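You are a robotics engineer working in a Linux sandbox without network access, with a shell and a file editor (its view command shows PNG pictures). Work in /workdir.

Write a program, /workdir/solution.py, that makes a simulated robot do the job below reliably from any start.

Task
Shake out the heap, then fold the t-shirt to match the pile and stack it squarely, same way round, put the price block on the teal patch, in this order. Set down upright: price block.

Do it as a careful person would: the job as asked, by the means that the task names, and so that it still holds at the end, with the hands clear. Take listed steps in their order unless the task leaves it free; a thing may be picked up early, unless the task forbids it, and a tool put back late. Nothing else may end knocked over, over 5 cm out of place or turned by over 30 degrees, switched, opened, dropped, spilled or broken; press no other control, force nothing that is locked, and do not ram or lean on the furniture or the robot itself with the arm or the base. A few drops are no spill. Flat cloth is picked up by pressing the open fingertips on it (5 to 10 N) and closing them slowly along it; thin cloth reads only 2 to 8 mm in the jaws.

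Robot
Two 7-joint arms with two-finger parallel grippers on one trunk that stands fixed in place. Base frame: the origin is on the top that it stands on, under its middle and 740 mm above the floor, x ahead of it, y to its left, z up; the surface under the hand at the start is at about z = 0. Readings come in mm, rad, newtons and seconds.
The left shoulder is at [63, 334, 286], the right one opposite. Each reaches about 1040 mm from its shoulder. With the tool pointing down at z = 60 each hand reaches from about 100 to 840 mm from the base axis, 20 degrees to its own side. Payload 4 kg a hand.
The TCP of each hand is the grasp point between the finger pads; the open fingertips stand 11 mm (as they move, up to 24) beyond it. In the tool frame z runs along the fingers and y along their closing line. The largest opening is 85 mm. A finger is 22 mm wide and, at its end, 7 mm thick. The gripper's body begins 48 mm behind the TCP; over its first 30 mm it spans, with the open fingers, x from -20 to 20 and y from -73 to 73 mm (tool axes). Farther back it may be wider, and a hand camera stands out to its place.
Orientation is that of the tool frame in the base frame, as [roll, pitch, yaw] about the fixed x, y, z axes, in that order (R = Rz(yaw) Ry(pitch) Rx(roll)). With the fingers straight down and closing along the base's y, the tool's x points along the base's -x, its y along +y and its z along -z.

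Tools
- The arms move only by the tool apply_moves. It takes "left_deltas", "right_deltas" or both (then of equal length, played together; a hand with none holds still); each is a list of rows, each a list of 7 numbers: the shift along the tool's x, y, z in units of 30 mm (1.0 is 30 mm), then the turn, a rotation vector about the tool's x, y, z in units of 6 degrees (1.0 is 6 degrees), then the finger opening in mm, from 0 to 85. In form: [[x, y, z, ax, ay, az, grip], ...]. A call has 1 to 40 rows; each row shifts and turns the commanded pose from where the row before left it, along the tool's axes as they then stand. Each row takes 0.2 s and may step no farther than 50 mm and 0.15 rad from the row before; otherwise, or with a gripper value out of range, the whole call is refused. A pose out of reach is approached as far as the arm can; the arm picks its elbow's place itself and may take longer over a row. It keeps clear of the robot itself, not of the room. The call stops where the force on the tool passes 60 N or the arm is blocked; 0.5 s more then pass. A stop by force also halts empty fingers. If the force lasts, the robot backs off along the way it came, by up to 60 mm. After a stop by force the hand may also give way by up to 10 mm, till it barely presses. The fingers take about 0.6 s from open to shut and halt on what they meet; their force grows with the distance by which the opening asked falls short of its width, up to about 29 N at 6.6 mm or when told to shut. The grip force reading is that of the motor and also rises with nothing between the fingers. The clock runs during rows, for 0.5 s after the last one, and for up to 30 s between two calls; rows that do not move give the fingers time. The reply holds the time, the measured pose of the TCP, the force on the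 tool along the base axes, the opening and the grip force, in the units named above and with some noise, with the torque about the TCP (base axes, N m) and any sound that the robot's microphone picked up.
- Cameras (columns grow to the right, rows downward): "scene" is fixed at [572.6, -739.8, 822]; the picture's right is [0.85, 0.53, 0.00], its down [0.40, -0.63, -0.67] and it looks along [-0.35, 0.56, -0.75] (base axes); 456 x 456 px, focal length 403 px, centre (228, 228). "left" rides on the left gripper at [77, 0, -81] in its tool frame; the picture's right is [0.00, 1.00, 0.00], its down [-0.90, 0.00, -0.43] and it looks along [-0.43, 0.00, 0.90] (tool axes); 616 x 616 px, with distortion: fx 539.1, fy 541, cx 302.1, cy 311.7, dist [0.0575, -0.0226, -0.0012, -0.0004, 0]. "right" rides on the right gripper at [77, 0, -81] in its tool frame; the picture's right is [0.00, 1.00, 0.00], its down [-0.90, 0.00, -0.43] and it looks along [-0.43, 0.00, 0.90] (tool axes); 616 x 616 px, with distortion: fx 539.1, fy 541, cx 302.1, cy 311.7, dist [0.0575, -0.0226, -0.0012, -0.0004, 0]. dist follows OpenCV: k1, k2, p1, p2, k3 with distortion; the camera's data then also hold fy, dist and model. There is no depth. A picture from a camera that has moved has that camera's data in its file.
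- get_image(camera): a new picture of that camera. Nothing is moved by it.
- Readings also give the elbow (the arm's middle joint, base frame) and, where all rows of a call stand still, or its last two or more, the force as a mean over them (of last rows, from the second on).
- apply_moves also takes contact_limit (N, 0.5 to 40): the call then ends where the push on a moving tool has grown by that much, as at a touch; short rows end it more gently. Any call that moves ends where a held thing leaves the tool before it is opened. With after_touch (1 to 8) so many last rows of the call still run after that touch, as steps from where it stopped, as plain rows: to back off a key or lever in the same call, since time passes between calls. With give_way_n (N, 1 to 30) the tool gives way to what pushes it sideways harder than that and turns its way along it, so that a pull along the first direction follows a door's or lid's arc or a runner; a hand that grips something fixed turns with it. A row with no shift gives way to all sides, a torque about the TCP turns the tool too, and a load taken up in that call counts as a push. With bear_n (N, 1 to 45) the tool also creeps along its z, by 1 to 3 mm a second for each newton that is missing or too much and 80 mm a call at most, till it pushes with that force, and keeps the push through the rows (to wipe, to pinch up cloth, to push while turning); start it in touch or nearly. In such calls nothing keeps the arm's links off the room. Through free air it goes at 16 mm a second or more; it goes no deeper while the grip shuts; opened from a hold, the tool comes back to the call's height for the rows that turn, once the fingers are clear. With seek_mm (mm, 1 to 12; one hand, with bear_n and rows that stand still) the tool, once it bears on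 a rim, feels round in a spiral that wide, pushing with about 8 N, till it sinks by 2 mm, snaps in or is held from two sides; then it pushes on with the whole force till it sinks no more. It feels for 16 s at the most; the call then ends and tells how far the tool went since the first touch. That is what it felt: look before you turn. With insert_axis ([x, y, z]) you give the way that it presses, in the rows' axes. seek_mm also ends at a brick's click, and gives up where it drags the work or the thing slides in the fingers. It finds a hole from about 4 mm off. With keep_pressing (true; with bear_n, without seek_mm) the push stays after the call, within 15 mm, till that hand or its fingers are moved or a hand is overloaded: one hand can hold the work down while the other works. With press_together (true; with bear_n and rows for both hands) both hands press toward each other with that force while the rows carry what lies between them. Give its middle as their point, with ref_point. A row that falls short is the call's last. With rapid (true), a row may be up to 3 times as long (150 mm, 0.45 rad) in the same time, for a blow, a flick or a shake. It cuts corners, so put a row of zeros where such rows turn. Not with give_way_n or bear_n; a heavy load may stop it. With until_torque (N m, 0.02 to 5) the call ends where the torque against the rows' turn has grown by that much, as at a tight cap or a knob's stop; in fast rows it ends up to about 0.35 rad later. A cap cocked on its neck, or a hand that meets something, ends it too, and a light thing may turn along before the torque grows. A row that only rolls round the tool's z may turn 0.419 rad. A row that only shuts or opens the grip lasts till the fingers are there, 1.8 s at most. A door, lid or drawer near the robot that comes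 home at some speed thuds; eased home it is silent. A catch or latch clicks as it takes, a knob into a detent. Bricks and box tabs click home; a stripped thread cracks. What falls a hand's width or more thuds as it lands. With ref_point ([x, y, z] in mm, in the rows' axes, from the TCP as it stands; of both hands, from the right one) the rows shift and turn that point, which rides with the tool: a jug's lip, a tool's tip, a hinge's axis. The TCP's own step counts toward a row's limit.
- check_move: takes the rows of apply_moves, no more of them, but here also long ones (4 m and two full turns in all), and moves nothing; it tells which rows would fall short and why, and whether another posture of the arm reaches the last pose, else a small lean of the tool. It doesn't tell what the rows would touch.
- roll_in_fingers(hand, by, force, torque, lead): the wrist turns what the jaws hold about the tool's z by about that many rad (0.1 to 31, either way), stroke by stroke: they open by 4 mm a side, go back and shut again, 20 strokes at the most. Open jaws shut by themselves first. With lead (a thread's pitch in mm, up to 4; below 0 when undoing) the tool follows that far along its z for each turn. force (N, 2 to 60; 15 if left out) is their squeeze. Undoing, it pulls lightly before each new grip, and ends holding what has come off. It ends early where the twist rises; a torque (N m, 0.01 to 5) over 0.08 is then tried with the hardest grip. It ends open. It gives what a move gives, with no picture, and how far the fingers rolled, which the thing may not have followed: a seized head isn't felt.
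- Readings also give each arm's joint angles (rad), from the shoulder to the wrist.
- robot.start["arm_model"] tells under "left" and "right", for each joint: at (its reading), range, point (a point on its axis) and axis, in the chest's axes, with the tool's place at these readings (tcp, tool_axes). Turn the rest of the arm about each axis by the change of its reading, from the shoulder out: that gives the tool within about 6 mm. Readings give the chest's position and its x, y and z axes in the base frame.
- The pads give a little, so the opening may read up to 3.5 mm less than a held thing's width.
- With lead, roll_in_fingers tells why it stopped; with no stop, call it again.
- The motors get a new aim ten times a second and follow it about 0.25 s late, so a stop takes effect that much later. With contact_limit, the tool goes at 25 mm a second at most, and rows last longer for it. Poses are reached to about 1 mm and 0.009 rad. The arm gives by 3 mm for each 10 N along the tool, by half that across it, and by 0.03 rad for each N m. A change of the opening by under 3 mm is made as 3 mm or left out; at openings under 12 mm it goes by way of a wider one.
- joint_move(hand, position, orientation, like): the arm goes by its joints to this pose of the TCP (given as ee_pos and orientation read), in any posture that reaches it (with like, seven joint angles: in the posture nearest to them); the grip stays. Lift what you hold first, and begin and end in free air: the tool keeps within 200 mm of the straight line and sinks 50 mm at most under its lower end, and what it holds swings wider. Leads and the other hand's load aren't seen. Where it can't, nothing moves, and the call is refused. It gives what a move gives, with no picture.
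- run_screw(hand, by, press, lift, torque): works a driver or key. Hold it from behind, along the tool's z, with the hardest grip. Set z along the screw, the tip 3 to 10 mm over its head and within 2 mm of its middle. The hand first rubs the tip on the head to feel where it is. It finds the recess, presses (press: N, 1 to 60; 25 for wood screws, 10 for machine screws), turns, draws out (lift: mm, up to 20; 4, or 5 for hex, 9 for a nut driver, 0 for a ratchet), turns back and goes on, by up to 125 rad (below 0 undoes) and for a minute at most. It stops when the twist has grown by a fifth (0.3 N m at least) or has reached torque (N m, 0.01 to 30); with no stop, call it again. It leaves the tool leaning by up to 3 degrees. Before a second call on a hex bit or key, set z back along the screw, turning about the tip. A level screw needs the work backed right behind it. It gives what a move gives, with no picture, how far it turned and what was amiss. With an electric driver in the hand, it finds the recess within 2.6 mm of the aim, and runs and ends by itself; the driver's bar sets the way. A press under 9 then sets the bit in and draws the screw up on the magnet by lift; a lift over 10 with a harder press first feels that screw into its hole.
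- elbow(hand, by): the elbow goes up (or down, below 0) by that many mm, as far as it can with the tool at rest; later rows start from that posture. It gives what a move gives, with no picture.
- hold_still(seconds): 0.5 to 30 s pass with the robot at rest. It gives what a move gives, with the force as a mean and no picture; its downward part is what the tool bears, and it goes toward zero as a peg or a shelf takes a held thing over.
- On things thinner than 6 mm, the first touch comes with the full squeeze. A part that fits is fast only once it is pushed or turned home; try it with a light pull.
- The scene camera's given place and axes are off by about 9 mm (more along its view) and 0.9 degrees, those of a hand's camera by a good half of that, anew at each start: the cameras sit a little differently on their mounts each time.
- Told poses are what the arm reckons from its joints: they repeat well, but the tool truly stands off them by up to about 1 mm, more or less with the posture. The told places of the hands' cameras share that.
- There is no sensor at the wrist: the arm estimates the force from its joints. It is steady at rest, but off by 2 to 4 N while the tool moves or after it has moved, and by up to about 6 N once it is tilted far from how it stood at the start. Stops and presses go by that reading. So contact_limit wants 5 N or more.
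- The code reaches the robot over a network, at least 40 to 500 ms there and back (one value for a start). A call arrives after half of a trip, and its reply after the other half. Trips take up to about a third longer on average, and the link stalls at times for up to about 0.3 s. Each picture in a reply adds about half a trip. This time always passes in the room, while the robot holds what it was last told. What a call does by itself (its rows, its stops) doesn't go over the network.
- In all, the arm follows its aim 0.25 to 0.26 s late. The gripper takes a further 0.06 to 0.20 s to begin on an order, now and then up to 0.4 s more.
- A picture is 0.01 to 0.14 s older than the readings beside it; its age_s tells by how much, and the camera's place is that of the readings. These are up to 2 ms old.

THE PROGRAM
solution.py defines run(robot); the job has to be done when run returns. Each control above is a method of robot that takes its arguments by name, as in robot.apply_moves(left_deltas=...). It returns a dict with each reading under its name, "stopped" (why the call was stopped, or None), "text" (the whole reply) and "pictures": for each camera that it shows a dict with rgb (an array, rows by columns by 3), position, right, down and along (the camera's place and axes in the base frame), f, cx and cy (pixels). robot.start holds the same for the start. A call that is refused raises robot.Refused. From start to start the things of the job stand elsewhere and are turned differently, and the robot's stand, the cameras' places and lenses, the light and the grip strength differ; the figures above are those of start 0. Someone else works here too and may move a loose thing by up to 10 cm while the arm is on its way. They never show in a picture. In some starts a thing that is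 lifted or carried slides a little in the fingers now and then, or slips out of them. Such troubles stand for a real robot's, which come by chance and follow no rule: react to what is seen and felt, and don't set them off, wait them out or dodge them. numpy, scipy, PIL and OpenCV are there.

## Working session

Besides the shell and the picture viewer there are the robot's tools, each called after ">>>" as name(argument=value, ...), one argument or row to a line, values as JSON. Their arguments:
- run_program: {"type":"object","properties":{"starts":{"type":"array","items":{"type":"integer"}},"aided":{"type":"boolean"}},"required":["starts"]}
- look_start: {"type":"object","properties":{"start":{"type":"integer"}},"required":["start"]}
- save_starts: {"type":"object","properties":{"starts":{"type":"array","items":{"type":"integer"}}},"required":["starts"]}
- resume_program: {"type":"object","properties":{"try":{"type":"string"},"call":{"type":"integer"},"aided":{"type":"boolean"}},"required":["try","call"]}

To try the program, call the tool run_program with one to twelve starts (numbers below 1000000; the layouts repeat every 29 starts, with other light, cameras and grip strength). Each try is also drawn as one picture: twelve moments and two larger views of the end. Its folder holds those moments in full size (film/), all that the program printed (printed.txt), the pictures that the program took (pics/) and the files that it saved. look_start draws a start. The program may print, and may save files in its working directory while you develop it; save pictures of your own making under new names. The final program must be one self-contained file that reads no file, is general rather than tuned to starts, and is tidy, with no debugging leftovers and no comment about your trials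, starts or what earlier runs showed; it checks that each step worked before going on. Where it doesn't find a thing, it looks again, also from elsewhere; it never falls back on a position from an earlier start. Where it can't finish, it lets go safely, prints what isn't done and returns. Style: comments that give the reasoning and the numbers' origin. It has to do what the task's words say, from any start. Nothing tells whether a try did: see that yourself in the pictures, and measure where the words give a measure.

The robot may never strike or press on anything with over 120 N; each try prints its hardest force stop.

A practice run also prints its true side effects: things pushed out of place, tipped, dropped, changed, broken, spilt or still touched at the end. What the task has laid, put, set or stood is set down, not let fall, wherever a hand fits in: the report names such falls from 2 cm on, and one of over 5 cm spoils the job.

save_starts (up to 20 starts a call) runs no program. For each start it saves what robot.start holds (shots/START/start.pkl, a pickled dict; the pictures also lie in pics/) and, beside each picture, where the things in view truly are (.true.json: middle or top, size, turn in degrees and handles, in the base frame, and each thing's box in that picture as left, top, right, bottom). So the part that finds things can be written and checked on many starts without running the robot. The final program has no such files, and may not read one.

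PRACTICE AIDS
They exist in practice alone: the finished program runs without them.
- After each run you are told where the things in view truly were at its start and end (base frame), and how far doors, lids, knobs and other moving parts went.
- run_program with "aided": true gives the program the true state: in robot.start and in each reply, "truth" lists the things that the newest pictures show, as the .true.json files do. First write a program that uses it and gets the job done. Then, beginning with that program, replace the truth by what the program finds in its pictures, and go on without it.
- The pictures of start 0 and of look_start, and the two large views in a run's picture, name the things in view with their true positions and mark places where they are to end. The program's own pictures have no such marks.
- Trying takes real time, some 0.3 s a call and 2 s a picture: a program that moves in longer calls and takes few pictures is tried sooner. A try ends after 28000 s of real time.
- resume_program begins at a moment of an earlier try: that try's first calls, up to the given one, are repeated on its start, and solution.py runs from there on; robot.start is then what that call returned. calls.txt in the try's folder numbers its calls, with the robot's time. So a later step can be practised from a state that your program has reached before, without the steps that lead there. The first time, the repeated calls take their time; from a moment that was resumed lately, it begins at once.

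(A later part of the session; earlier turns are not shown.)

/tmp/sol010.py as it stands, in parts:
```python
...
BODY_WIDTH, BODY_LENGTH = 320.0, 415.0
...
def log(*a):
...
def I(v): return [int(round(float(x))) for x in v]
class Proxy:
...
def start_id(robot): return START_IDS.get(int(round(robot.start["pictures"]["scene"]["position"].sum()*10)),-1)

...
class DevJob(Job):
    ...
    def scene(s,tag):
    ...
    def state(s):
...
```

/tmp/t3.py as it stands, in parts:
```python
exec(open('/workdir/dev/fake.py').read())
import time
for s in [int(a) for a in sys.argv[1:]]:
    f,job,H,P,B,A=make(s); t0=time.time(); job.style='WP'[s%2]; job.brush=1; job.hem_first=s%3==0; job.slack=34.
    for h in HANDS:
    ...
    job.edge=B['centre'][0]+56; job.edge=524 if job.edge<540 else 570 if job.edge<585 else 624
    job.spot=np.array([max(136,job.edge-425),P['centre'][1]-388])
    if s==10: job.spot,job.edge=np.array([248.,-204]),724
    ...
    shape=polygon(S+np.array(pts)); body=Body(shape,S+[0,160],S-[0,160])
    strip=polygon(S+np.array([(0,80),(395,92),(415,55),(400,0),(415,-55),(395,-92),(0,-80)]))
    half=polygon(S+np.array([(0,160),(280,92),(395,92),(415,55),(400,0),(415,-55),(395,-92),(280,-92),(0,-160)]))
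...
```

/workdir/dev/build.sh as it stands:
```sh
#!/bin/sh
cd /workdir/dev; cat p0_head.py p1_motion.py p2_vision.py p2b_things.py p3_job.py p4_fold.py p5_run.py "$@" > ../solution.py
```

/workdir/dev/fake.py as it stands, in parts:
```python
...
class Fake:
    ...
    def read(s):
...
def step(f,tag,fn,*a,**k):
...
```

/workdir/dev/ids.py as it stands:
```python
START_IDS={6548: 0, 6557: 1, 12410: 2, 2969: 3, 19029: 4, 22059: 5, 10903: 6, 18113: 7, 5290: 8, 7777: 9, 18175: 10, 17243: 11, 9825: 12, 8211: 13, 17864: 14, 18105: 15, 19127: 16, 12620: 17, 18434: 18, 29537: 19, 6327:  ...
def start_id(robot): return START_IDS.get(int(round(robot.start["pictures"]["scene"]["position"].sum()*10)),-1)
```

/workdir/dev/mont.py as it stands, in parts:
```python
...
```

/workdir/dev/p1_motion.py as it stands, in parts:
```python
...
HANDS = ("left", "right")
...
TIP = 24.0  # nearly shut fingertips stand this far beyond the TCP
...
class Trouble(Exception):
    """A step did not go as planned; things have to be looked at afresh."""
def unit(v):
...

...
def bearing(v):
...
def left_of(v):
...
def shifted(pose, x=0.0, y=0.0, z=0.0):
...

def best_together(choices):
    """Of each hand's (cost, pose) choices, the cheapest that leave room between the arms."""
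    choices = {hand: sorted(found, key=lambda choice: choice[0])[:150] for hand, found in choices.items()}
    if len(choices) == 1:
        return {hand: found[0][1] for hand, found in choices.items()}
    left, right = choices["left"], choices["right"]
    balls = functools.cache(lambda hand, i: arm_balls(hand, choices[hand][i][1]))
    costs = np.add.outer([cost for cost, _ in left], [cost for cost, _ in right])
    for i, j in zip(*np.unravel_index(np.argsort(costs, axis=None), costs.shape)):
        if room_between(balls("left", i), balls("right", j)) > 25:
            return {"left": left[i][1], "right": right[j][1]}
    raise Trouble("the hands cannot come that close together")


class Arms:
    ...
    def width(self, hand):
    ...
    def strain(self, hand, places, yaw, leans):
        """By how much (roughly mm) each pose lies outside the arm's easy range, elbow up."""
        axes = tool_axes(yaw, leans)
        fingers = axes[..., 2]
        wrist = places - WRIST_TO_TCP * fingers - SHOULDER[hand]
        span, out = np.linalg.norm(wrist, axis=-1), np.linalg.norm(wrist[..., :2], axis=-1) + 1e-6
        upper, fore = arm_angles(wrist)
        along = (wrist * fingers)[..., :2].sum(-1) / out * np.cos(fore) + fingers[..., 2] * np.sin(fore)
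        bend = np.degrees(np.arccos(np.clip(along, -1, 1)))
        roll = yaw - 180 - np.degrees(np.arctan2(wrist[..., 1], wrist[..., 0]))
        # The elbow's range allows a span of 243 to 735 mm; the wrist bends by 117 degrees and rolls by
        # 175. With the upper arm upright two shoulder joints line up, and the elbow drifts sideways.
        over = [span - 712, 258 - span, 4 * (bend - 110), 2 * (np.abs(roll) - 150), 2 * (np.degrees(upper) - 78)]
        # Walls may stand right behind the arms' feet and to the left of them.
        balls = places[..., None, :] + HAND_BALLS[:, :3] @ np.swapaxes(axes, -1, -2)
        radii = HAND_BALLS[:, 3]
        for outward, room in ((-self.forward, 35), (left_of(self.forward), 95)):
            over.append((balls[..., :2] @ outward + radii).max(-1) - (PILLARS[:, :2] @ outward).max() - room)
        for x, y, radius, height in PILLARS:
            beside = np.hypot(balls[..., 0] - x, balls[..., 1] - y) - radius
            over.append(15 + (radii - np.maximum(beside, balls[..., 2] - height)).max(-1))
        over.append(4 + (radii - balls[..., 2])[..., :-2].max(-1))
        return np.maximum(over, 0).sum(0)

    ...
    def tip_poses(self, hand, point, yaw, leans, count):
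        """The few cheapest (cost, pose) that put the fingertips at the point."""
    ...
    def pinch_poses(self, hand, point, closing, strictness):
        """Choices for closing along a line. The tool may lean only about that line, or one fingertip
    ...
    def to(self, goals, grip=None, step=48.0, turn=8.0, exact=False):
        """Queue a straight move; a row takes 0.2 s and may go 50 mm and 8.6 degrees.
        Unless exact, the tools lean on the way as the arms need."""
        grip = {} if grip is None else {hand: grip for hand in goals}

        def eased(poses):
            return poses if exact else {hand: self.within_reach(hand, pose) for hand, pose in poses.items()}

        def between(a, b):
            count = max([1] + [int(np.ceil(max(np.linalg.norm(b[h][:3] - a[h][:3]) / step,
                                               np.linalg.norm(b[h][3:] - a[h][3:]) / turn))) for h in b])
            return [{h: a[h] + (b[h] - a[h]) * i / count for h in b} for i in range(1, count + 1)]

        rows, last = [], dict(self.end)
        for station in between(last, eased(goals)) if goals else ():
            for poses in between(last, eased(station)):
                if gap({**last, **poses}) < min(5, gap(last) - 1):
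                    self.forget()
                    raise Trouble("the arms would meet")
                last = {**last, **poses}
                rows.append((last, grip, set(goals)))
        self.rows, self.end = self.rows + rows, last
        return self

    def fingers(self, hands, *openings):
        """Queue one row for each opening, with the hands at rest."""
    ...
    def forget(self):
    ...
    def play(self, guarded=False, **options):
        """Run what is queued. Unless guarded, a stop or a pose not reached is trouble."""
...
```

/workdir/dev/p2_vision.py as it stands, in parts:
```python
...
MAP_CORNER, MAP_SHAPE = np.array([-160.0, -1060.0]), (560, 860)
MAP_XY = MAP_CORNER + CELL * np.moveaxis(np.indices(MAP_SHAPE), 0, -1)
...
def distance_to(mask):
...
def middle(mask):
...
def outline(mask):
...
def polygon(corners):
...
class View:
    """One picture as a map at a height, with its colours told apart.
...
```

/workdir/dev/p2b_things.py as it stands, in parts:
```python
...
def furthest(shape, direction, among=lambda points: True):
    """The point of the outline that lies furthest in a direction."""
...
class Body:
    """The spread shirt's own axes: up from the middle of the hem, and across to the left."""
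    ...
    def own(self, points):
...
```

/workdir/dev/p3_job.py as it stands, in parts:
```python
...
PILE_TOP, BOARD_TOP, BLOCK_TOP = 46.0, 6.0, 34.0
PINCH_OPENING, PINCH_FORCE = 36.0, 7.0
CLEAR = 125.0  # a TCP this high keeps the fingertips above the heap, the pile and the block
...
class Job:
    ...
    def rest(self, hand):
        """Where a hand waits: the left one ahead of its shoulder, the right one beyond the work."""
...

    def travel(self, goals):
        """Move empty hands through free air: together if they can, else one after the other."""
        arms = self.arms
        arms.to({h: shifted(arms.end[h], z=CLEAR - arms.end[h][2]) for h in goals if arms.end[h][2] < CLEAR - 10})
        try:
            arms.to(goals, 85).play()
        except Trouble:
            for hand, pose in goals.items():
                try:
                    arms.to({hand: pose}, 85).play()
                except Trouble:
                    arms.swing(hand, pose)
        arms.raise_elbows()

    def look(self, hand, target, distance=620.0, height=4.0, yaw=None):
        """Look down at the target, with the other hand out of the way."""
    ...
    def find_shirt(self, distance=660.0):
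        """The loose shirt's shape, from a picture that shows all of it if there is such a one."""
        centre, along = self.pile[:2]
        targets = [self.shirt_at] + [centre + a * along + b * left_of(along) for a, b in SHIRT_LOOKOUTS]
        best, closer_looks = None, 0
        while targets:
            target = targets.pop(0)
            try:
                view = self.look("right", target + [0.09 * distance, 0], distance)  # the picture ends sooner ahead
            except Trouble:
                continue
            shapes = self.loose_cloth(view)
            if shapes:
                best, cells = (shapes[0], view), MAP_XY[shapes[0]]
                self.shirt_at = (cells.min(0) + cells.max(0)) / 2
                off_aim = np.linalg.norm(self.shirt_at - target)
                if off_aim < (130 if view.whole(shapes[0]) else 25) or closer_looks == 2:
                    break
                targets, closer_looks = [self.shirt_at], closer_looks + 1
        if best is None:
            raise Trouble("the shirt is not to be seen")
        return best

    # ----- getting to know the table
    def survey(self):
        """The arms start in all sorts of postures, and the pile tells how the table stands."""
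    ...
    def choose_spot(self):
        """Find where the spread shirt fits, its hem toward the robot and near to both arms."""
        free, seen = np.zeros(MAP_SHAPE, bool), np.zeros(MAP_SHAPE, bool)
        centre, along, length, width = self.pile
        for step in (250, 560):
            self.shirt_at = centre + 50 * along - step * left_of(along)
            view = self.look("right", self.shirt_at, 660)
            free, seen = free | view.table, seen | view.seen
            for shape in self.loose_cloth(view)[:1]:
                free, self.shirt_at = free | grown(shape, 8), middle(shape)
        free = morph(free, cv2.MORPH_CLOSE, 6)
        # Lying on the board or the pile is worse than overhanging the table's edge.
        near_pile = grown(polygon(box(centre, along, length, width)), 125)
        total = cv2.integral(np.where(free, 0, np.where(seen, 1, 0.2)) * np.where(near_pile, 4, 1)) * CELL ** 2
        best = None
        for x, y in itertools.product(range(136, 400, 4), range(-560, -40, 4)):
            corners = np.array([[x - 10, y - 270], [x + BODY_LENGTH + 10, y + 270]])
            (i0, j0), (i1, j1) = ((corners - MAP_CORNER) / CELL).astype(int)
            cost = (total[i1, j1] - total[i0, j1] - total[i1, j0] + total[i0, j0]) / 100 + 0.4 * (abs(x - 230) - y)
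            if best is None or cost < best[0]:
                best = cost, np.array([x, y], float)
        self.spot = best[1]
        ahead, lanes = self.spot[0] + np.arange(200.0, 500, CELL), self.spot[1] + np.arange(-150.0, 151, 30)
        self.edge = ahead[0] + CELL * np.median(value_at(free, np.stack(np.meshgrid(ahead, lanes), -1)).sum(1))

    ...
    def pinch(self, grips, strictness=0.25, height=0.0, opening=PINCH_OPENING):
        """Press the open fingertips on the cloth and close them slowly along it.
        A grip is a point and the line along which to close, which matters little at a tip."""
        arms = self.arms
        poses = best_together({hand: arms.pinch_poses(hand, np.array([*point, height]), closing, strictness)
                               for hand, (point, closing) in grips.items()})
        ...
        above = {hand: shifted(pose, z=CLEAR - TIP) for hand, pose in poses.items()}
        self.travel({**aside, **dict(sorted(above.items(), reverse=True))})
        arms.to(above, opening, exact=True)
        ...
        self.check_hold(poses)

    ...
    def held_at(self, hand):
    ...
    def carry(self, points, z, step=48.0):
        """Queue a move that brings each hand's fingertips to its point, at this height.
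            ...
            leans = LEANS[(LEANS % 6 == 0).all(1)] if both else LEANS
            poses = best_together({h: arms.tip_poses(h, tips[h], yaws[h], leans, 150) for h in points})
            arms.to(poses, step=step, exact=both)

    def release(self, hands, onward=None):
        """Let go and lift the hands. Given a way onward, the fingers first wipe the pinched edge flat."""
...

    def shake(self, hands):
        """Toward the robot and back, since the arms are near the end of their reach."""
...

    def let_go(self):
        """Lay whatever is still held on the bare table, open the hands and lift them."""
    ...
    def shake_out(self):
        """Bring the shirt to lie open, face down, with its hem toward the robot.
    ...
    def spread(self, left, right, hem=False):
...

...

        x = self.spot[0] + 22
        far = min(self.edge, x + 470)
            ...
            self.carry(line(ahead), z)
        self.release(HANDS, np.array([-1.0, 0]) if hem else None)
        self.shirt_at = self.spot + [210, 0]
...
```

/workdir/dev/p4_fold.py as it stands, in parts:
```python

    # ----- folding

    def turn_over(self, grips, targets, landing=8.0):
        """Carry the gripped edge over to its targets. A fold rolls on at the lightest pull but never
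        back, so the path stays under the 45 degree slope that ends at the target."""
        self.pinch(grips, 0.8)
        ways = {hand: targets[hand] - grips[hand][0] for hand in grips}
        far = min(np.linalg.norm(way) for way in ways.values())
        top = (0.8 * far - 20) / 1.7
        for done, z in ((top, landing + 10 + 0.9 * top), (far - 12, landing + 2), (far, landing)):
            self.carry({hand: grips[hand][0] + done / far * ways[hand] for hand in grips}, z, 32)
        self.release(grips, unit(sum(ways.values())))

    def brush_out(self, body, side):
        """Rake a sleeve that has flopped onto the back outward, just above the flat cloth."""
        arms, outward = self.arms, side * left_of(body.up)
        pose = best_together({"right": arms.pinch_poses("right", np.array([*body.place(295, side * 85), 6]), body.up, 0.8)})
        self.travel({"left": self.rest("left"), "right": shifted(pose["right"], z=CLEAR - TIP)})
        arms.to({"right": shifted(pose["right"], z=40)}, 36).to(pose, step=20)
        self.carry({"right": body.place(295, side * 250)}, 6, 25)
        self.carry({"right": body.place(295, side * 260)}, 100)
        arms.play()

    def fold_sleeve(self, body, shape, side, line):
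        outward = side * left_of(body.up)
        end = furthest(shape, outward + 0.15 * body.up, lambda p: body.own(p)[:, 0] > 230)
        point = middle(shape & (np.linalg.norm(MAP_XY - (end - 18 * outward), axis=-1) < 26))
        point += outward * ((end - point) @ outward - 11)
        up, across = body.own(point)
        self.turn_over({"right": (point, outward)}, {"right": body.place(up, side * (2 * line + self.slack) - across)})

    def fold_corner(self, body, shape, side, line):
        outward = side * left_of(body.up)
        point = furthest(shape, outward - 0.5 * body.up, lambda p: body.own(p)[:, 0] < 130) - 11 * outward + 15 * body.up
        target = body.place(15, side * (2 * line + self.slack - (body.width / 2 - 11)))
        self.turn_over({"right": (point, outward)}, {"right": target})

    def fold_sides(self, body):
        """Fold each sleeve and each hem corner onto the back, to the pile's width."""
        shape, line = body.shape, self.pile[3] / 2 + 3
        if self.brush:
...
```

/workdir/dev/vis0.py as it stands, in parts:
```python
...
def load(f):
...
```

```bash
cd /workdir; cp dev/p[1-5]*.py dev/old/; python3 - <<'E'
def sub(p,a,b,n=1):
    s=open(p).read(); assert a in s,(p,a); open(p,'w').write(s.replace(a,b) if n==0 else s.replace(a,b,n))
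m='dev/p1_motion.py'; j='dev/p3_job.py'
sub(m,"""                    self.forget()
                    raise Trouble("the arms would meet")""","""                    raise Trouble("the arms would meet")""")
sub(m,"over.append(15 + (radii - np.maximum(beside","over.append(22 + (radii - np.maximum(beside")
sub(m,"def best_together(choices):","def best_together(choices, room=25.0):")
sub(m,"""balls("right", j)) > 25:""","""balls("right", j)) > room:""")
sub(j,"def travel(self, goals):","def travel(self, goals, opening=85.0):")
sub(j,"arms.to(goals, 85).play()","arms.to(goals, opening).play()")
sub(j,"arms.to({hand: pose}, 85).play()","arms.to({hand: pose}, opening).play()")
sub(j,"self.travel({**aside, **dict(sorted(above.items(), reverse=True))})","self.travel({**aside, **dict(sorted(above.items(), reverse=True))}, opening)")
sub(j,"""            poses = best_together({h: arms.tip_poses(h, tips[h], yaws[h], leans, 150) for h in points})
            arms.to(poses, step=step, exact=both)
""","""            choices = {hand: arms.tip_poses(hand, tips[hand], yaws[hand], leans, 150) for hand in points}
            try:
                arms.to(best_together(choices), step=step, exact=both)
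            except Trouble:  # the arms come closer on the way than at its end
                arms.to(best_together(choices, 50), step=step, exact=both)
""")
s=open(j).read()
old=s[s.index("    def release(self"):s.index("    def shake(self")]
new='''    def release(self, hands, wipe=None):
        """Let go and lift the hands. Given a way to wipe, the fingers first lay the pinched edge flat."""
        arms = self.arms
        if wipe is not None:
            arms.fingers(hands, 14, 14, 14)
            self.carry({hand: self.held_at(hand)[:2] + wipe for hand in hands},
                       min(self.held_at(hand)[2] for hand in hands), 12)
            arms.play(guarded=True)  # next to an arm's foot the wipe may have to end early
        if min(arms.grip[hand] for hand in hands) < 14 or wipe is None:
            arms.fingers(hands, 15, PINCH_OPENING, PINCH_OPENING)
        arms.to({hand: shifted(arms.end[hand], z=30) for hand in hands}, PINCH_OPENING, step=15, exact=True)
        self.carry({hand: self.held_at(hand)[:2] for hand in hands}, max(self.held_at(hand)[2] for hand in hands) + 70)
        arms.play()

'''
sub(j,old,new)
sub(j,"self.release(HANDS, np.array([-1.0, 0]) if hem else None)","self.release(HANDS, np.array([-34.0, 0]) if hem else None)")
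sub(j,"[x + BODY_LENGTH + 10, y + 270]","[x + BODY_LENGTH - 10, y + 270]")
sub(j,"x = self.spot[0] + 22","x = self.spot[0] + 30")
open('dev/p4_fold.py','w').write('''
    # ----- folding

    def turn_over(self, grips, targets, landing, wipe=0.0, strictness=0.8):
        """Carry the gripped edge over to its targets. A fold rolls on at the lightest pull but never
        back, so the path stays under the 45 degree slope that ends at the target."""
        self.pinch(grips, strictness)
        ways = {hand: targets[hand] - grips[hand][0] for hand in grips}
        far = min(np.linalg.norm(way) for way in ways.values())
        top = (0.8 * far - 20) / 1.7
        for done, z in ((top, landing + 10 + 0.9 * top), (far - 12, landing + 2), (far, landing)):
            self.carry({hand: grips[hand][0] + done / far * ways[hand] for hand in grips}, z, 32)
        self.release(grips, wipe * unit(sum(ways.values())) if wipe else None)

    def brush_out(self, body, side):
        """Rake a sleeve that has flopped onto the back outward, just above the flat cloth."""
        arms, z = self.arms, self.opt["brush"]
        pose = best_together({"right": arms.pinch_poses("right", np.array([*body.place(295, side * 105), z]), body.up, 0.8)})
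        self.travel({"left": self.rest("left"), "right": shifted(pose["right"], z=CLEAR - TIP)}, PINCH_OPENING)
        arms.to({"right": shifted(pose["right"], z=40)}).to(pose, step=20)
        for across, z in ((205, z), (250, z + 8), (260, 100)):
            self.carry({"right": body.place(295, side * across)}, z, 25)
        arms.play()

    @staticmethod
    def flopped(body, view, side):
        """Whether a sleeve lies doubled back on top: it is short, and its cuff casts shadows."""
        up, across = np.moveaxis(body.own(MAP_XY), -1, 0)
        sleeve = body.shape & (up > 240) & (side * across > 150) & (distance_to(~body.shape) > 7)
        shade = view.light[sleeve]
        return (side * across[body.shape]).max() < 222 and len(shade) > 0 and np.median(shade) - np.percentile(shade, 3) > 0.2

    def fold_sleeve(self, body, side):
        shape, outward, opt = body.shape, side * left_of(body.up), self.opt
        end = furthest(shape, outward + 0.15 * body.up, lambda p: body.own(p)[:, 0] > 230)
        if opt["mid"]:
            end = furthest(shape, outward, lambda p: np.abs(body.own(p)[:, 0] - 290) < 4)
        point = middle(shape & (np.linalg.norm(MAP_XY - (end - 18 * outward), axis=-1) < 26))
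        point += outward * ((end - point) @ outward - 11)
        up, across = body.own(point)
        target = body.place(up + opt["shift"], side * (self.pile[3] + 6 + opt["slack"]) - across)
        self.turn_over({"right": (point, outward)}, {"right": target}, *opt["land"])

    def fold_corner(self, body, shape, side, line):
        outward = side * left_of(body.up)
        point = furthest(shape, outward - 0.5 * body.up, lambda p: body.own(p)[:, 0] < 130) - 11 * outward + 22 * body.up
        excess = side * body.own(point)[1] + 11 - line
        if excess > 12:
            self.turn_over({"right": (point, outward)}, {"right": point - (1.6 * excess + 10) * outward}, 14)

    def fold_sides(self, body):
        """Fold each side onto the back by its sleeve, to the pile's width."""
        flopped = [side for side in (1, -1) if self.flopped(body, self.view, side)]
        for side in flopped:
            self.brush_out(body, side)
        if flopped:
            body = Body(self.find_shirt()[0], body.place(0, 100), body.place(0, -100))
        for side in (1, -1):
            self.fold_sleeve(body, side)
        shape, _ = self.find_shirt()
        if self.opt["fix"]:
            for side in (1, -1):
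                self.fold_corner(body, shape, side, self.pile[3] / 2 + 6)
            shape, _ = self.find_shirt()
        return body, shape

    @staticmethod
    def edges(body, shape, low, high):
        """How far across the left and the right edge lie, between two heights of the body."""
        up, across = body.own(outline(shape)).T
        across = across[(up > low) & (up < high)]
        left, right = across > across.mean() + 40, across < across.mean() - 40
        if not (left.any() and right.any()):
            raise Trouble("the folded shirt has lost its shape")
        return np.percentile(across[left], 75), np.percentile(across[right], 25)

    def near_grips(self, body, shape, inset, closing):
        """Grips near the two corners at the robot's end."""
        up, across = body.own(outline(shape)).T
        left, right = self.edges(body, shape, up.min() + 30, up.min() + 60)
        centre, half = (left + right) / 2, max((left - right) / 2 - 20, 64)
        grips = {}
        for hand, lane in zip(HANDS, (centre + half, centre - half)):
            edge = up[np.abs(across - lane) < 8]
            if not len(edge):
                raise Trouble("the folded shirt has lost its shape")
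            grips[hand] = body.place(edge.min() + inset, lane), closing
        return grips

    def fold_across(self, body, shape):
        grips = self.near_grips(body, shape, 20, body.up if self.opt["v1"] == "x" else left_of(body.up))
        centre, top = np.mean(self.edges(body, shape, 300, 370)), body.own(outline(shape))[:, 0].max()
        half = min(np.linalg.norm(grips["left"][0] - grips["right"][0]) / 2, self.pile[3] / 2 - 16)
        targets = {hand: body.place(top - 22, centre + side * half) for hand, side in zip(HANDS, (1, -1))}
        self.turn_over(grips, targets, 18, strictness=0.5)
        return self.find_shirt()[0]

    def stack(self, body, shape):
        inset, opening, closing = self.opt["grip"]
        grips = self.near_grips(body, shape, inset, body.up if closing == "x" else left_of(body.up))
        start = (grips["left"][0] + grips["right"][0]) / 2
        half = np.linalg.norm(grips["left"][0] - start)
        hanging = np.ptp(body.own(outline(shape))[:, 0])
        centre, along, length, _ = self.pile
        self.pinch(grips, 0.8, 14, opening)

        def line(place, forward):
            return {hand: place + side * half * left_of(forward) for hand, side in zip(HANDS, (1, -1))}

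        high, drag = PILE_TOP + hanging + 35, self.opt["drag"]
        self.carry(line(start + 0.4 * hanging * body.up, body.up), 0.7 * hanging, 32)
        self.carry(line(start + 0.7 * hanging * body.up, body.up), high, 32)
        last = centre + (length / 2 - 8) * along
        first = last - (hanging + drag) * along
        self.carry(line(first, along), high)
        self.arms.fingers(HANDS, 0, 0, 0, 0, 0).play()
        self.check_hold(HANDS)
        for place, z in ((first, hanging + 12), (last - 20 * along, 32), (last, 20)):
            self.carry(line(place, along), PILE_TOP + z, 25)
        self.release(HANDS, self.opt["wipe"] * along if self.opt["wipe"] else None)
''')
sub(j,"""            raise Trouble("the shirt is not to be seen")
        return best""","""            raise Trouble("the shirt is not to be seen")
        self.view = best[1]
        return best""")
open('dev/e9.py','w').write('''K='brush mid shift slack land fix v1 grip drag wipe'.split()
A,B,C,D=(14,50,'x'),(24,36,'x'),(20,36,'y'),(28,50,'x')
P,Q=(10,0),(15,22)
VAR={0:(9,0,20,15,P,0,'x',A,20,0), 2:(12,1,0,15,P,0,'y',B,20,25), 3:(9,1,20,15,Q,0,'x',C,0,0), 4:(12,0,35,15,Q,0,'y',D,20,25),
     5:(9,0,35,15,P,0,'y',B,40,0), 7:(12,0,0,15,P,1,'y',A,0,25), 8:(9,1,35,15,P,0,'x',D,40,0), 11:(12,0,20,15,Q,0,'y',C,40,25),
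     1:(9,1,20,15,P,0,'y',B,0,0), 12:(12,0,20,15,P,1,'x',C,20,0), 21:(9,0,0,15,Q,1,'y',D,0,25), 24:(12,1,20,15,P,0,'x',A,40,25)}
class DevJob2(DevJob):
    def check_hold(s,hands):
        import sys
        if sys._getframe(1).f_code.co_name=='stack': s.scene('hanging')
        super().check_hold(hands)
    def shake(s,hands): Job.shake(s,hands)
def run(robot):
    r=Proxy(robot); job=DevJob2(r); job.limit=2400
    v=VAR.get(start_id(robot),VAR[0]); job.opt=dict(zip(K,v))
    try:
        job.survey(); _pk.dump(job.state(),open('state.pkl','wb'))
        log('   == pile',I(job.pile[0]),round(bearing(job.pile[1]),1),I(job.pile[2:]),'spot',I(job.spot),'edge',job.edge)
        for _ in range(3):
            try:
                body=job.shake_out(); break
            except Trouble as e:
                log('   == TROUBLE',e); print('trouble',r.n,e); job.let_go()
        else: return
        print('open at',r.n,I(body.origin),round(bearing(body.up),1),I([body.width,body.length]))
        job.limit=4500
        body,shape=job.fold_sides(body); print('sides at',r.n,[I(job.edges(body,shape,u,u+30)) for u in (20,200,340)])
        shape=job.fold_across(body,shape); print('across at',r.n)
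        job.stack(body,shape); print('stacked at',r.n)
        job.top('top'); job.scene('end')
    except (Exception,Late) as e:
        print('ended',r.n,repr(e)); log(_tb.format_exc())
''')
E
cat > /tmp/t7.py <<'E'
exec(open('/workdir/dev/off.py').read())
import pickle
for s,k in ((0,5),(0,6),(2,6),(3,6),(1,6),(4,10),(5,5),(7,5),(8,6),(11,6),(12,6),(21,5),(24,5)):
    d=f'/workdir/runs/013_start{s}/'; p,g,b=pickle.load(open(d+f'v{k:02d}.pkl','rb')); v=View(p,g); sh=np.unpackbits(b)[:MAP_SHAPE[0]*MAP_SHAPE[1]].reshape(MAP_SHAPE)>0
    st=pickle.load(open(d+'state.pkl','rb')); body=Body(sh,st['spot']+[0,100],st['spot']-[0,100]); o=[]
    for side in (1,-1):
        up, across = np.moveaxis(body.own(MAP_XY), -1, 0)
        sleeve = body.shape & (up > 240) & (side * across > 150) & (distance_to(~body.shape) > 7); shade=v.light[sleeve]
        o.append(f'{(side * across[sh]).max():.0f} {np.median(shade) - np.percentile(shade, 3):.2f}')
    print(s,k,o)
E
python3 /tmp/t7.py
python3 - <<'E'
s=open('/tmp/t3.py').read()
i=s.index("    job.style") if "    job.style" in s else None
s=s.replace("job.style='WP'[s%2]; job.brush=1; job.hem_first=s%3==0; job.slack=34.","job.opt=dict(zip(K,VAR.get(s,VAR[0]))); job.flopped=lambda *a:False; job.view=None")
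s=s.replace("import time","import time\nexec(open('/workdir/dev/e9.py').read().split('class DevJob2')[0])")
s=s.replace("max(136,job.edge-425)","max(136,job.edge-405)")
s=s[:s.index("    strip=polygon")]+'''    strip=polygon(S+np.array([(0,115),(395,92),(435,55),(420,0),(435,-55),(395,-92),(0,-115)]))
    pk=strip&(MAP_XY[...,0]>S[0]+215); cur=[strip]
    def fs(*a): job.look('right',job.shirt_at,660); return cur[0],None
    job.find_shirt=fs
    step(f,'brush',job.brush_out,body,1); step(f,'brush',job.brush_out,body,-1)
    step(f,'sides',job.fold_sides,body)
    step(f,f'across',job.fold_across,body,strip)
    step(f,f'stack',job.stack,body,pk)
    step(f,'look',job.look,'left',job.pile[0],480,60)
    print(s,f'gap {f.mingap:.0f}@{f.gaptag} back {f.minback:.0f}@{f.backtag} cpu {time.time()-t0:.0f}',[i for i in dict.fromkeys(f.issues) if 'elbow' not in i])
print(*f.times)
'''
open('/workdir/dev/t3.py','w').write(s)
E
(timeout 550 python3 dev/t3.py 0 2 3 4 5 7 > /tmp/o1.txt 2>&1 &  timeout 550 python3 dev/t3.py 8 11 1 12 21 24 > /tmp/o2.txt 2>&1; wait); cat /tmp/o1.txt /tmp/o2.txt
```

```text
0 5 ['210 0.21', '197 0.19']
0 6 ['254 0.13', '250 0.15']
2 6 ['208 0.23', '207 0.50']
3 6 ['207 0.20', '215 0.77']
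1 6 ['200 0.12', '210 0.15']
4 10 ['212 0.23', '195 0.18']
5 5 ['209 0.26', '211 0.79']
7 5 ['206 0.30', '210 0.76']
8 6 ['239 0.15', '211 0.68']
11 6 ['208 0.22', '212 0.91']
12 6 ['212 0.29', '250 0.13']
21 5 ['207 0.28', '221 1.00']
24 5 ['207 0.25', '211 0.89']
0 gap 25@stack back 8@look cpu 9 []
2 gap 27@stack back 4@across cpu 8 ['across:postl9', 'across:postl4', 'across:postl8']
3 gap 25@stack back 4@hem cpu 8 []
4 gap 21@stack back 5@call cpu 8 []
5 gap 22@stack back 2@look cpu 9 []
7 gap 26@stack back 6@call cpu 8 []
look4 look1 cone20 look3 pair24 look4 pair223 look4 hem24 look4 brush6 brush6 sides52 across17 stack23 look4
8 gap 25@stack back 5@look cpu 8 []
11 gap 27@stack back 5@call cpu 8 []
1 gap 22@hem back -60@look cpu 8 ['hem:postl7', 'hem:postl-15', 'hem:postl-29', 'hem:postl-46', 'hem:postl-43', 'hem:postl-41', 'hem:postl-38', 'hem:postl-30', 'hem:postl-16', 'look:postl1']
12 gap 25@stack back 6@call cpu 9 []
21 gap 22@stack back -19@look cpu 10 []
24 gap 25@across back 9@look cpu 8 []
look3 look1 cone19 look3 pair23 look4 pair221 look4 hem24 look4 brush6 brush6 sides29 across20 stack23 look4
```

```bash
cd /workdir; sed -i 's/np.percentile(shade, 3) > 0.2$/np.percentile(shade, 3) > 0.17/' dev/p4_fold.py; grep -c '> 0.17' dev/p4_fold.py; dev/build.sh tail_log.py ids.py tail_dev.py e9.py
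```

```text
1
```

>>> run_program(
  starts=[0,2,3,4,5,7,8,11,1,12,21,24],
  aided=true,
)

```text
start 0: the program ran to its end; ended at 343 s after 104 calls; force stops 0; side effects: none; picture: runs/014_start0/film.png
truly, at the start (base frame, mm): rumpled yellow t-shirt middle [259.0, -551.0, 28.0], its own corners (two of the hem, then the upper outer ends) [[324.0, -559.0, 2.0], [283.0, -477.0, 2.0], [249.0, -455.0, 1.0], [315.0, -626.0, 1.0]], the middle of its top edge [158.0, -545.0, 2.0], 20% lying open; price block middle [568.0, 192.0, 17.0], turned 85.0 degrees; teal patch top [497.0, 63.0, 6.0], turned 91.0 degrees; folded yellow t-shirt middle [344.0, 122.0, 37.0], turned 92.0 degrees; shirt board middle [373.0, 120.0, 3.0], turned 91.0 degrees; folded yellow t-shirt middle [336.0, 119.0, 16.0], turned 91.0 degrees
truly, at the end (base frame, mm): rumpled yellow t-shirt middle [522.0, -264.0, -1.0], its own corners (two of the hem, then the upper outer ends) [[356.0, -418.0, 2.0], [318.0, -144.0, 7.0], [644.0, -103.0, -38.0], [621.0, -175.0, 10.0]], the middle of its top edge [628.0, -347.0, -77.0], 54% lying open; price block middle [568.0, 192.0, 17.0], turned 85.0 degrees; teal patch top [506.0, 64.0, 6.0], turned 93.0 degrees; folded yellow t-shirt middle [351.0, 118.0, 37.0], turned 93.0 degrees; folded yellow t-shirt middle [342.0, 115.0, 16.0], turned 92.0 degrees; shirt board middle [380.0, 118.0, 3.0], turned 93.0 degrees; napkin middle [250.0, 553.0, 20.0], its own corners [[259.0, 465.0, 1.0], [273.0, 535.0, 6.0], [260.0, 657.0, 1.0], [169.0, 494.0, 1.0]], 24% lying open
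open at 88 [243, -248] -0.6 [294, 414]
solution.py:1038: RuntimeWarning: Mean of empty slice.
  left, right = across > across.mean() + 40, across < across.mean() - 40
  ret = ret.dtype.type(ret / rcount)
ended 104 Trouble('the folded shirt has lost its shape')

start 2: the program ran to its end; ended at 299 s after 104 calls; force stops 0; side effects: none; picture: runs/014_start2/film.png
truly, at the start (base frame, mm): rumpled yellow t-shirt middle [233.0, -649.0, 28.0], its own corners (two of the hem, then the upper outer ends) [[298.0, -661.0, 2.0], [261.0, -577.0, 2.0], [228.0, -553.0, 1.0], [285.0, -727.0, 1.0]], the middle of its top edge [132.0, -639.0, 2.0], 20% lying open; price block middle [545.0, 137.0, 17.0], turned 86.0 degrees; teal patch top [490.0, -97.0, 6.0], turned 87.0 degrees; folded yellow t-shirt middle [342.0, -28.0, 37.0], turned 88.0 degrees; folded yellow t-shirt middle [335.0, -27.0, 16.0], turned 87.0 degrees; shirt board middle [370.0, -31.0, 3.0], turned 87.0 degrees
truly, at the end (base frame, mm): rumpled yellow t-shirt middle [364.0, -32.0, 53.0], its own corners (two of the hem, then the upper outer ends) [[259.0, -164.0, 6.0], [274.0, 69.0, 31.0], [299.0, 42.0, 53.0], [373.0, -40.0, 52.0]], the middle of its top edge [266.0, -64.0, 57.0], 34% lying open; price block middle [545.0, 137.0, 17.0], turned 86.0 degrees; teal patch top [490.0, -97.0, 6.0], turned 87.0 degrees; folded yellow t-shirt middle [342.0, -28.0, 37.0], turned 88.0 degrees; folded yellow t-shirt middle [335.0, -27.0, 16.0], turned 87.0 degrees; shirt board middle [370.0, -31.0, 3.0], turned 87.0 degrees
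open at 68 [198, -412] 1.4 [320, 437]
sides at 85 [[134, -112], [111, -95], [110, -92]]
across at 94
stacked at 101

start 3: the program ran to its end; ended at 295 s after 101 calls; force stops 0; side effects: none; picture: runs/014_start3/film.png
truly, at the start (base frame, mm): rumpled yellow t-shirt middle [262.0, -625.0, 28.0], its own corners (two of the hem, then the upper outer ends) [[322.0, -651.0, 2.0], [306.0, -561.0, 2.0], [279.0, -529.0, 1.0], [294.0, -712.0, 1.0]], the middle of its top edge [166.0, -591.0, 2.0], 21% lying open; price block middle [561.0, 94.0, 17.0], turned 91.0 degrees; teal patch top [496.0, -63.0, 6.0], turned 93.0 degrees; folded yellow t-shirt middle [341.0, -10.0, 37.0], turned 94.0 degrees; folded yellow t-shirt middle [332.0, -13.0, 16.0], turned 93.0 degrees; shirt board middle [370.0, -10.0, 3.0], turned 93.0 degrees
truly, at the end (base frame, mm): rumpled yellow t-shirt middle [376.0, -12.0, 56.0], its own corners (two of the hem, then the upper outer ends) [[397.0, -110.0, 12.0], [357.0, 105.0, 21.0], [321.0, 0.0, 49.0], [288.0, -79.0, 49.0]], the middle of its top edge [225.0, 7.0, 48.0], 38% lying open; price block middle [561.0, 94.0, 17.0], turned 91.0 degrees; teal patch top [496.0, -63.0, 6.0], turned 93.0 degrees; folded yellow t-shirt middle [341.0, -10.0, 37.0], turned 94.0 degrees; folded yellow t-shirt middle [332.0, -13.0, 16.0], turned 93.0 degrees; shirt board middle [370.0, -10.0, 3.0], turned 93.0 degrees
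open at 67 [203, -394] 1.2 [319, 440]
sides at 86 [[132, -117], [87, -87], [97, -91]]
across at 92
stacked at 98

start 4: the program ran to its end; ended at 289 s after 101 calls; force stops 0; side effects: none; picture: runs/014_start4/film.png
truly, at the start (base frame, mm): rumpled yellow t-shirt middle [305.0, -647.0, 28.0], its own corners (two of the hem, then the upper outer ends) [[366.0, -672.0, 2.0], [347.0, -582.0, 2.0], [320.0, -552.0, 1.0], [340.0, -734.0, 1.0]], the middle of its top edge [209.0, -616.0, 2.0], 20% lying open; price block middle [568.0, 110.0, 17.0], turned 90.0 degrees; teal patch top [489.0, -40.0, 6.0], turned 84.0 degrees; folded yellow t-shirt middle [344.0, 36.0, 37.0], turned 85.0 degrees; folded yellow t-shirt middle [338.0, 40.0, 16.0], turned 84.0 degrees; shirt board middle [373.0, 32.0, 3.0], turned 84.0 degrees
truly, at the end (base frame, mm): rumpled yellow t-shirt middle [397.0, 36.0, 58.0], its own corners (two of the hem, then the upper outer ends) [[302.0, -81.0, 48.0], [332.0, 137.0, 35.0], [343.0, 17.0, 69.0], [347.0, 81.0, 55.0]], the middle of its top edge [288.0, 63.0, 49.0], 30% lying open; price block middle [568.0, 110.0, 17.0], turned 90.0 degrees; teal patch top [489.0, -40.0, 6.0], turned 84.0 degrees; folded yellow t-shirt middle [344.0, 36.0, 37.0], turned 85.0 degrees; shirt board middle [373.0, 32.0, 3.0], turned 84.0 degrees
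open at 66 [189, -364] 2.8 [320, 440]
sides at 84 [[100, -104], [71, -82], [85, -97]]
across at 91
stacked at 98

start 5: the program ran to its end; ended at 339 s after 104 calls; force stops 0; side effects: none; picture: runs/014_start5/film.png
truly, at the start (base frame, mm): rumpled yellow t-shirt middle [198.0, -539.0, 28.0], its own corners (two of the hem, then the upper outer ends) [[263.0, -551.0, 2.0], [225.0, -467.0, 2.0], [193.0, -443.0, 1.0], [250.0, -617.0, 1.0]], the middle of its top edge [97.0, -529.0, 2.0], 20% lying open; price block middle [568.0, 213.0, 17.0], turned 80.0 degrees; teal patch top [497.0, 90.0, 6.0], turned 94.0 degrees; folded yellow t-shirt middle [342.0, 140.0, 37.0], turned 95.0 degrees; shirt board middle [370.0, 141.0, 3.0], turned 94.0 degrees; folded yellow t-shirt middle [333.0, 136.0, 16.0], turned 94.0 degrees
truly, at the end (base frame, mm): rumpled yellow t-shirt middle [350.0, 138.0, 56.0], its own corners (two of the hem, then the upper outer ends) [[320.0, 7.0, 12.0], [295.0, 231.0, 45.0], [267.0, 119.0, 51.0], [282.0, 137.0, 49.0]], the middle of its top edge [223.0, 128.0, 43.0], 36% lying open; price block middle [568.0, 213.0, 17.0], turned 80.0 degrees; teal patch top [497.0, 90.0, 6.0], turned 94.0 degrees; folded yellow t-shirt middle [342.0, 140.0, 37.0], turned 95.0 degrees; folded yellow t-shirt middle [333.0, 136.0, 16.0], turned 94.0 degrees; shirt board middle [370.0, 141.0, 3.0], turned 94.0 degrees
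open at 74 [221, -254] 1.1 [318, 434]
sides at 88 [[101, -108], [83, -79], [103, -91]]
across at 95
stacked at 101

start 7: the program ran to its end; ended at 345 s after 119 calls; force stops 0; side effects: none; picture: runs/014_start7/film.png
truly, at the start (base frame, mm): rumpled yellow t-shirt middle [235.0, -515.0, 28.0], its own corners (two of the hem, then the upper outer ends) [[300.0, -524.0, 2.0], [260.0, -442.0, 2.0], [226.0, -419.0, 1.0], [290.0, -591.0, 1.0]], the middle of its top edge [134.0, -508.0, 2.0], 20% lying open; price block middle [562.0, 215.0, 17.0], turned 88.0 degrees; teal patch top [485.0, 48.0, 6.0], turned 85.0 degrees; folded yellow t-shirt middle [340.0, 123.0, 37.0], turned 85.0 degrees; folded yellow t-shirt middle [333.0, 127.0, 16.0], turned 84.0 degrees; shirt board middle [368.0, 119.0, 3.0], turned 85.0 degrees
truly, at the end (base frame, mm): rumpled yellow t-shirt middle [388.0, 124.0, 56.0], its own corners (two of the hem, then the upper outer ends) [[258.0, 20.0, 48.0], [344.0, 241.0, 2.0], [364.0, 114.0, 65.0], [369.0, 139.0, 53.0]], the middle of its top edge [278.0, 138.0, 51.0], 31% lying open; price block middle [562.0, 215.0, 17.0], turned 88.0 degrees; teal patch top [485.0, 48.0, 6.0], turned 85.0 degrees; folded yellow t-shirt middle [340.0, 123.0, 37.0], turned 85.0 degrees; shirt board middle [368.0, 119.0, 3.0], turned 85.0 degrees
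open at 75 [192, -272] -0.1 [316, 440]
sides at 100 [[92, -94], [105, -98], [101, -95]]
across at 109
stacked at 116

start 8: the program ran to its end; ended at 309 s after 106 calls; force stops 0; side effects: none; picture: runs/014_start8/film.png
truly, at the start (base frame, mm): rumpled yellow t-shirt middle [254.0, -634.0, 28.0], its own corners (two of the hem, then the upper outer ends) [[311.0, -665.0, 2.0], [302.0, -574.0, 2.0], [279.0, -541.0, 1.0], [279.0, -724.0, 1.0]], the middle of its top edge [161.0, -593.0, 2.0], 21% lying open; price block middle [568.0, 128.0, 17.0], turned 81.0 degrees; teal patch top [503.0, -55.0, 6.0], turned 91.0 degrees; folded yellow t-shirt middle [350.0, 3.0, 37.0], turned 92.0 degrees; folded yellow t-shirt middle [342.0, 1.0, 16.0], turned 91.0 degrees; shirt board middle [379.0, 2.0, 3.0], turned 91.0 degrees
truly, at the end (base frame, mm): rumpled yellow t-shirt middle [362.0, 0.0, 61.0], its own corners (two of the hem, then the upper outer ends) [[336.0, -109.0, 48.0], [333.0, 109.0, 46.0], [310.0, -4.0, 55.0], [306.0, -19.0, 48.0]], the middle of its top edge [228.0, -13.0, 31.0], 35% lying open; price block middle [568.0, 128.0, 17.0], turned 81.0 degrees; teal patch top [503.0, -55.0, 6.0], turned 91.0 degrees; folded yellow t-shirt middle [350.0, 3.0, 37.0], turned 92.0 degrees; folded yellow t-shirt middle [342.0, 1.0, 16.0], turned 91.0 degrees; shirt board middle [379.0, 2.0, 3.0], turned 91.0 degrees
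open at 76 [228, -380] 1.5 [318, 433]
sides at 91 [[95, -103], [82, -80], [104, -102]]
across at 97
stacked at 103

start 11: the program ran to its end; ended at 269 s after 94 calls; force stops 0; side effects: stencilled tee is still touched; picture: runs/014_start11/film.png
truly, at the start (base frame, mm): rumpled yellow t-shirt middle [281.0, -539.0, 28.0], its own corners (two of the hem, then the upper outer ends) [[343.0, -559.0, 2.0], [318.0, -471.0, 2.0], [289.0, -442.0, 1.0], [321.0, -623.0, 1.0]], the middle of its top edge [182.0, -514.0, 2.0], 21% lying open; price block middle [566.0, 242.0, 17.0], turned 79.0 degrees; teal patch top [493.0, 80.0, 6.0], turned 90.0 degrees; folded yellow t-shirt middle [341.0, 142.0, 37.0], turned 90.0 degrees; folded yellow t-shirt middle [334.0, 141.0, 16.0], turned 89.0 degrees; shirt board middle [370.0, 140.0, 3.0], turned 90.0 degrees
truly, at the end (base frame, mm): rumpled yellow t-shirt middle [435.0, -227.0, 7.0], its own corners (two of the hem, then the upper outer ends) [[260.0, -365.0, 3.0], [231.0, -148.0, 2.0], [537.0, -243.0, 8.0], [548.0, -173.0, 11.0]], the middle of its top edge [628.0, -217.0, 3.0], 57% lying open; price block middle [566.0, 242.0, 17.0], turned 79.0 degrees; teal patch top [493.0, 80.0, 6.0], turned 90.0 degrees; folded yellow t-shirt middle [334.0, 141.0, 16.0], turned 89.0 degrees; folded yellow t-shirt middle [341.0, 142.0, 37.0], turned 90.0 degrees; shirt board middle [370.0, 140.0, 3.0], turned 90.0 degrees; pad of kraft card middle [-95.0, -570.0, 9.0], turned 97.0 degrees
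open at 74 [200, -239] 2.7 [323, 441]
sides at 90 [[115, -129], [90, -90], [101, -93]]
ended 94 Trouble('the right hand holds no cloth')

start 1: the program ran to its end; ended at 395 s after 123 calls; force stops 0; side effects: none; picture: runs/014_start1/film.png
truly, at the start (base frame, mm): rumpled yellow t-shirt middle [114.0, -630.0, 28.0], its own corners (two of the hem, then the upper outer ends) [[171.0, -662.0, 2.0], [163.0, -571.0, 2.0], [140.0, -537.0, 1.0], [137.0, -721.0, 1.0]], the middle of its top edge [21.0, -588.0, 2.0], 20% lying open; price block middle [456.0, 133.0, 17.0], turned 85.0 degrees; teal patch top [390.0, -90.0, 6.0], turned 88.0 degrees; folded yellow t-shirt middle [240.0, -24.0, 37.0], turned 89.0 degrees; shirt board middle [268.0, -27.0, 3.0], turned 88.0 degrees; folded yellow t-shirt middle [233.0, -24.0, 16.0], turned 88.0 degrees
truly, at the end (base frame, mm): rumpled yellow t-shirt middle [268.0, -8.0, 57.0], its own corners (two of the hem, then the upper outer ends) [[196.0, -98.0, 53.0], [233.0, 67.0, 8.0], [212.0, 30.0, 49.0], [229.0, -3.0, 59.0]], the middle of its top edge [144.0, 1.0, 49.0], 34% lying open; price block middle [456.0, 133.0, 17.0], turned 85.0 degrees; teal patch top [390.0, -90.0, 6.0], turned 88.0 degrees; folded yellow t-shirt middle [240.0, -24.0, 37.0], turned 89.0 degrees; folded yellow t-shirt middle [233.0, -24.0, 16.0], turned 88.0 degrees; shirt board middle [268.0, -27.0, 3.0], turned 88.0 degrees
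open at 90 [136, -407] -2.4 [317, 428]
sides at 108 [[119, -135], [90, -92], [101, -107]]
across at 114
stacked at 120

start 12: the program ran to its end; ended at 351 s after 119 calls; force stops 0; side effects: none; picture: runs/014_start12/film.png
truly, at the start (base frame, mm): rumpled yellow t-shirt middle [244.0, -718.0, 28.0], its own corners (two of the hem, then the upper outer ends) [[304.0, -744.0, 2.0], [287.0, -654.0, 2.0], [261.0, -623.0, 1.0], [277.0, -806.0, 1.0]], the middle of its top edge [148.0, -685.0, 2.0], 20% lying open; price block middle [568.0, 10.0, 17.0], turned 90.0 degrees; teal patch top [485.0, -139.0, 6.0], turned 83.0 degrees; folded yellow t-shirt middle [343.0, -59.0, 37.0], turned 83.0 degrees; folded yellow t-shirt middle [336.0, -53.0, 16.0], turned 82.0 degrees; shirt board middle [371.0, -64.0, 3.0], turned 83.0 degrees
truly, at the end (base frame, mm): rumpled yellow t-shirt middle [369.0, -69.0, 54.0], its own corners (two of the hem, then the upper outer ends) [[337.0, -151.0, 8.0], [338.0, 32.0, 57.0], [313.0, -30.0, 49.0], [282.0, -160.0, 39.0]], the middle of its top edge [234.0, -49.0, 49.0], 38% lying open; price block middle [568.0, 10.0, 17.0], turned 90.0 degrees; teal patch top [485.0, -139.0, 6.0], turned 83.0 degrees; folded yellow t-shirt middle [336.0, -53.0, 16.0], turned 82.0 degrees; shirt board middle [371.0, -64.0, 3.0], turned 83.0 degrees
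open at 79 [170, -460] 2.2 [317, 439]
sides at 104 [[100, -95], [90, -86], [104, -96]]
across at 110
stacked at 116

start 21: the program ran to its end; ended at 345 s after 114 calls; force stops 0; side effects: none; picture: runs/014_start21/film.png
truly, at the start (base frame, mm): rumpled yellow t-shirt middle [99.0, -596.0, 28.0], its own corners (two of the hem, then the upper outer ends) [[164.0, -601.0, 2.0], [118.0, -521.0, 2.0], [83.0, -501.0, 1.0], [158.0, -668.0, 1.0]], the middle of its top edge [-3.0, -596.0, 2.0], 21% lying open; price block middle [467.0, 125.0, 17.0], turned 93.0 degrees; teal patch top [396.0, -4.0, 6.0], turned 88.0 degrees; folded yellow t-shirt middle [247.0, 64.0, 37.0], turned 88.0 degrees; shirt board middle [276.0, 61.0, 3.0], turned 88.0 degrees; folded yellow t-shirt middle [241.0, 65.0, 16.0], turned 87.0 degrees
truly, at the end (base frame, mm): rumpled yellow t-shirt middle [302.0, 68.0, 52.0], its own corners (two of the hem, then the upper outer ends) [[254.0, -54.0, 2.0], [243.0, 173.0, 16.0], [246.0, 61.0, 58.0], [244.0, 47.0, 58.0]], the middle of its top edge [181.0, 94.0, 49.0], 33% lying open; price block middle [467.0, 125.0, 17.0], turned 93.0 degrees; teal patch top [396.0, -4.0, 6.0], turned 88.0 degrees; folded yellow t-shirt middle [247.0, 64.0, 37.0], turned 88.0 degrees; folded yellow t-shirt middle [241.0, 65.0, 16.0], turned 87.0 degrees; shirt board middle [276.0, 61.0, 3.0], turned 88.0 degrees
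open at 67 [136, -323] 2.1 [318, 430]
sides at 96 [[88, -91], [94, -101], [90, -98]]
across at 104
stacked at 111

start 24: the program ran to its end; ended at 315 s after 99 calls; force stops 0; side effects: none; picture: runs/014_start24/film.png
truly, at the start (base frame, mm): rumpled yellow t-shirt middle [247.0, -422.0, 28.0], its own corners (two of the hem, then the upper outer ends) [[312.0, -432.0, 2.0], [273.0, -349.0, 2.0], [239.0, -326.0, 1.0], [301.0, -498.0, 1.0]], the middle of its top edge [146.0, -414.0, 2.0], 20% lying open; price block middle [562.0, 282.0, 17.0], turned 90.0 degrees; teal patch top [491.0, 175.0, 6.0], turned 86.0 degrees; folded yellow t-shirt middle [344.0, 247.0, 37.0], turned 87.0 degrees; folded yellow t-shirt middle [337.0, 249.0, 16.0], turned 86.0 degrees; shirt board middle [372.0, 243.0, 3.0], turned 86.0 degrees
truly, at the end (base frame, mm): rumpled yellow t-shirt middle [388.0, 245.0, 62.0], its own corners (two of the hem, then the upper outer ends) [[305.0, 140.0, 41.0], [328.0, 355.0, 34.0], [355.0, 275.0, 65.0], [343.0, 227.0, 53.0]], the middle of its top edge [271.0, 257.0, 49.0], 30% lying open; price block middle [562.0, 282.0, 17.0], turned 90.0 degrees; teal patch top [491.0, 175.0, 6.0], turned 86.0 degrees; folded yellow t-shirt middle [344.0, 247.0, 37.0], turned 87.0 degrees; folded yellow t-shirt middle [337.0, 249.0, 16.0], turned 86.0 degrees; shirt board middle [372.0, 243.0, 3.0], turned 86.0 degrees
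open at 67 [214, -140] 0.5 [319, 436]
sides at 83 [[137, -136], [97, -87], [107, -99]]
across at 89
stacked at 96
```

```bash
cd /workdir; python3 dev/mont.py 5 380 runs/014_start{2,3,4,5,7,8,1,12,21,24}/top.png; cp tmp/m.png tmp/a.png; python3 dev/mont.py 5 380 runs/014_start{2,3,4,5,7,8,1,12,21,24}/s*hanging.png;  python3 -c "
import cv2,numpy as np
cv2.imwrite('tmp/m.png',np.vstack([cv2.imread('tmp/a.png'),cv2.imread('tmp/m.png')]))"
```

```text
(no output)
```

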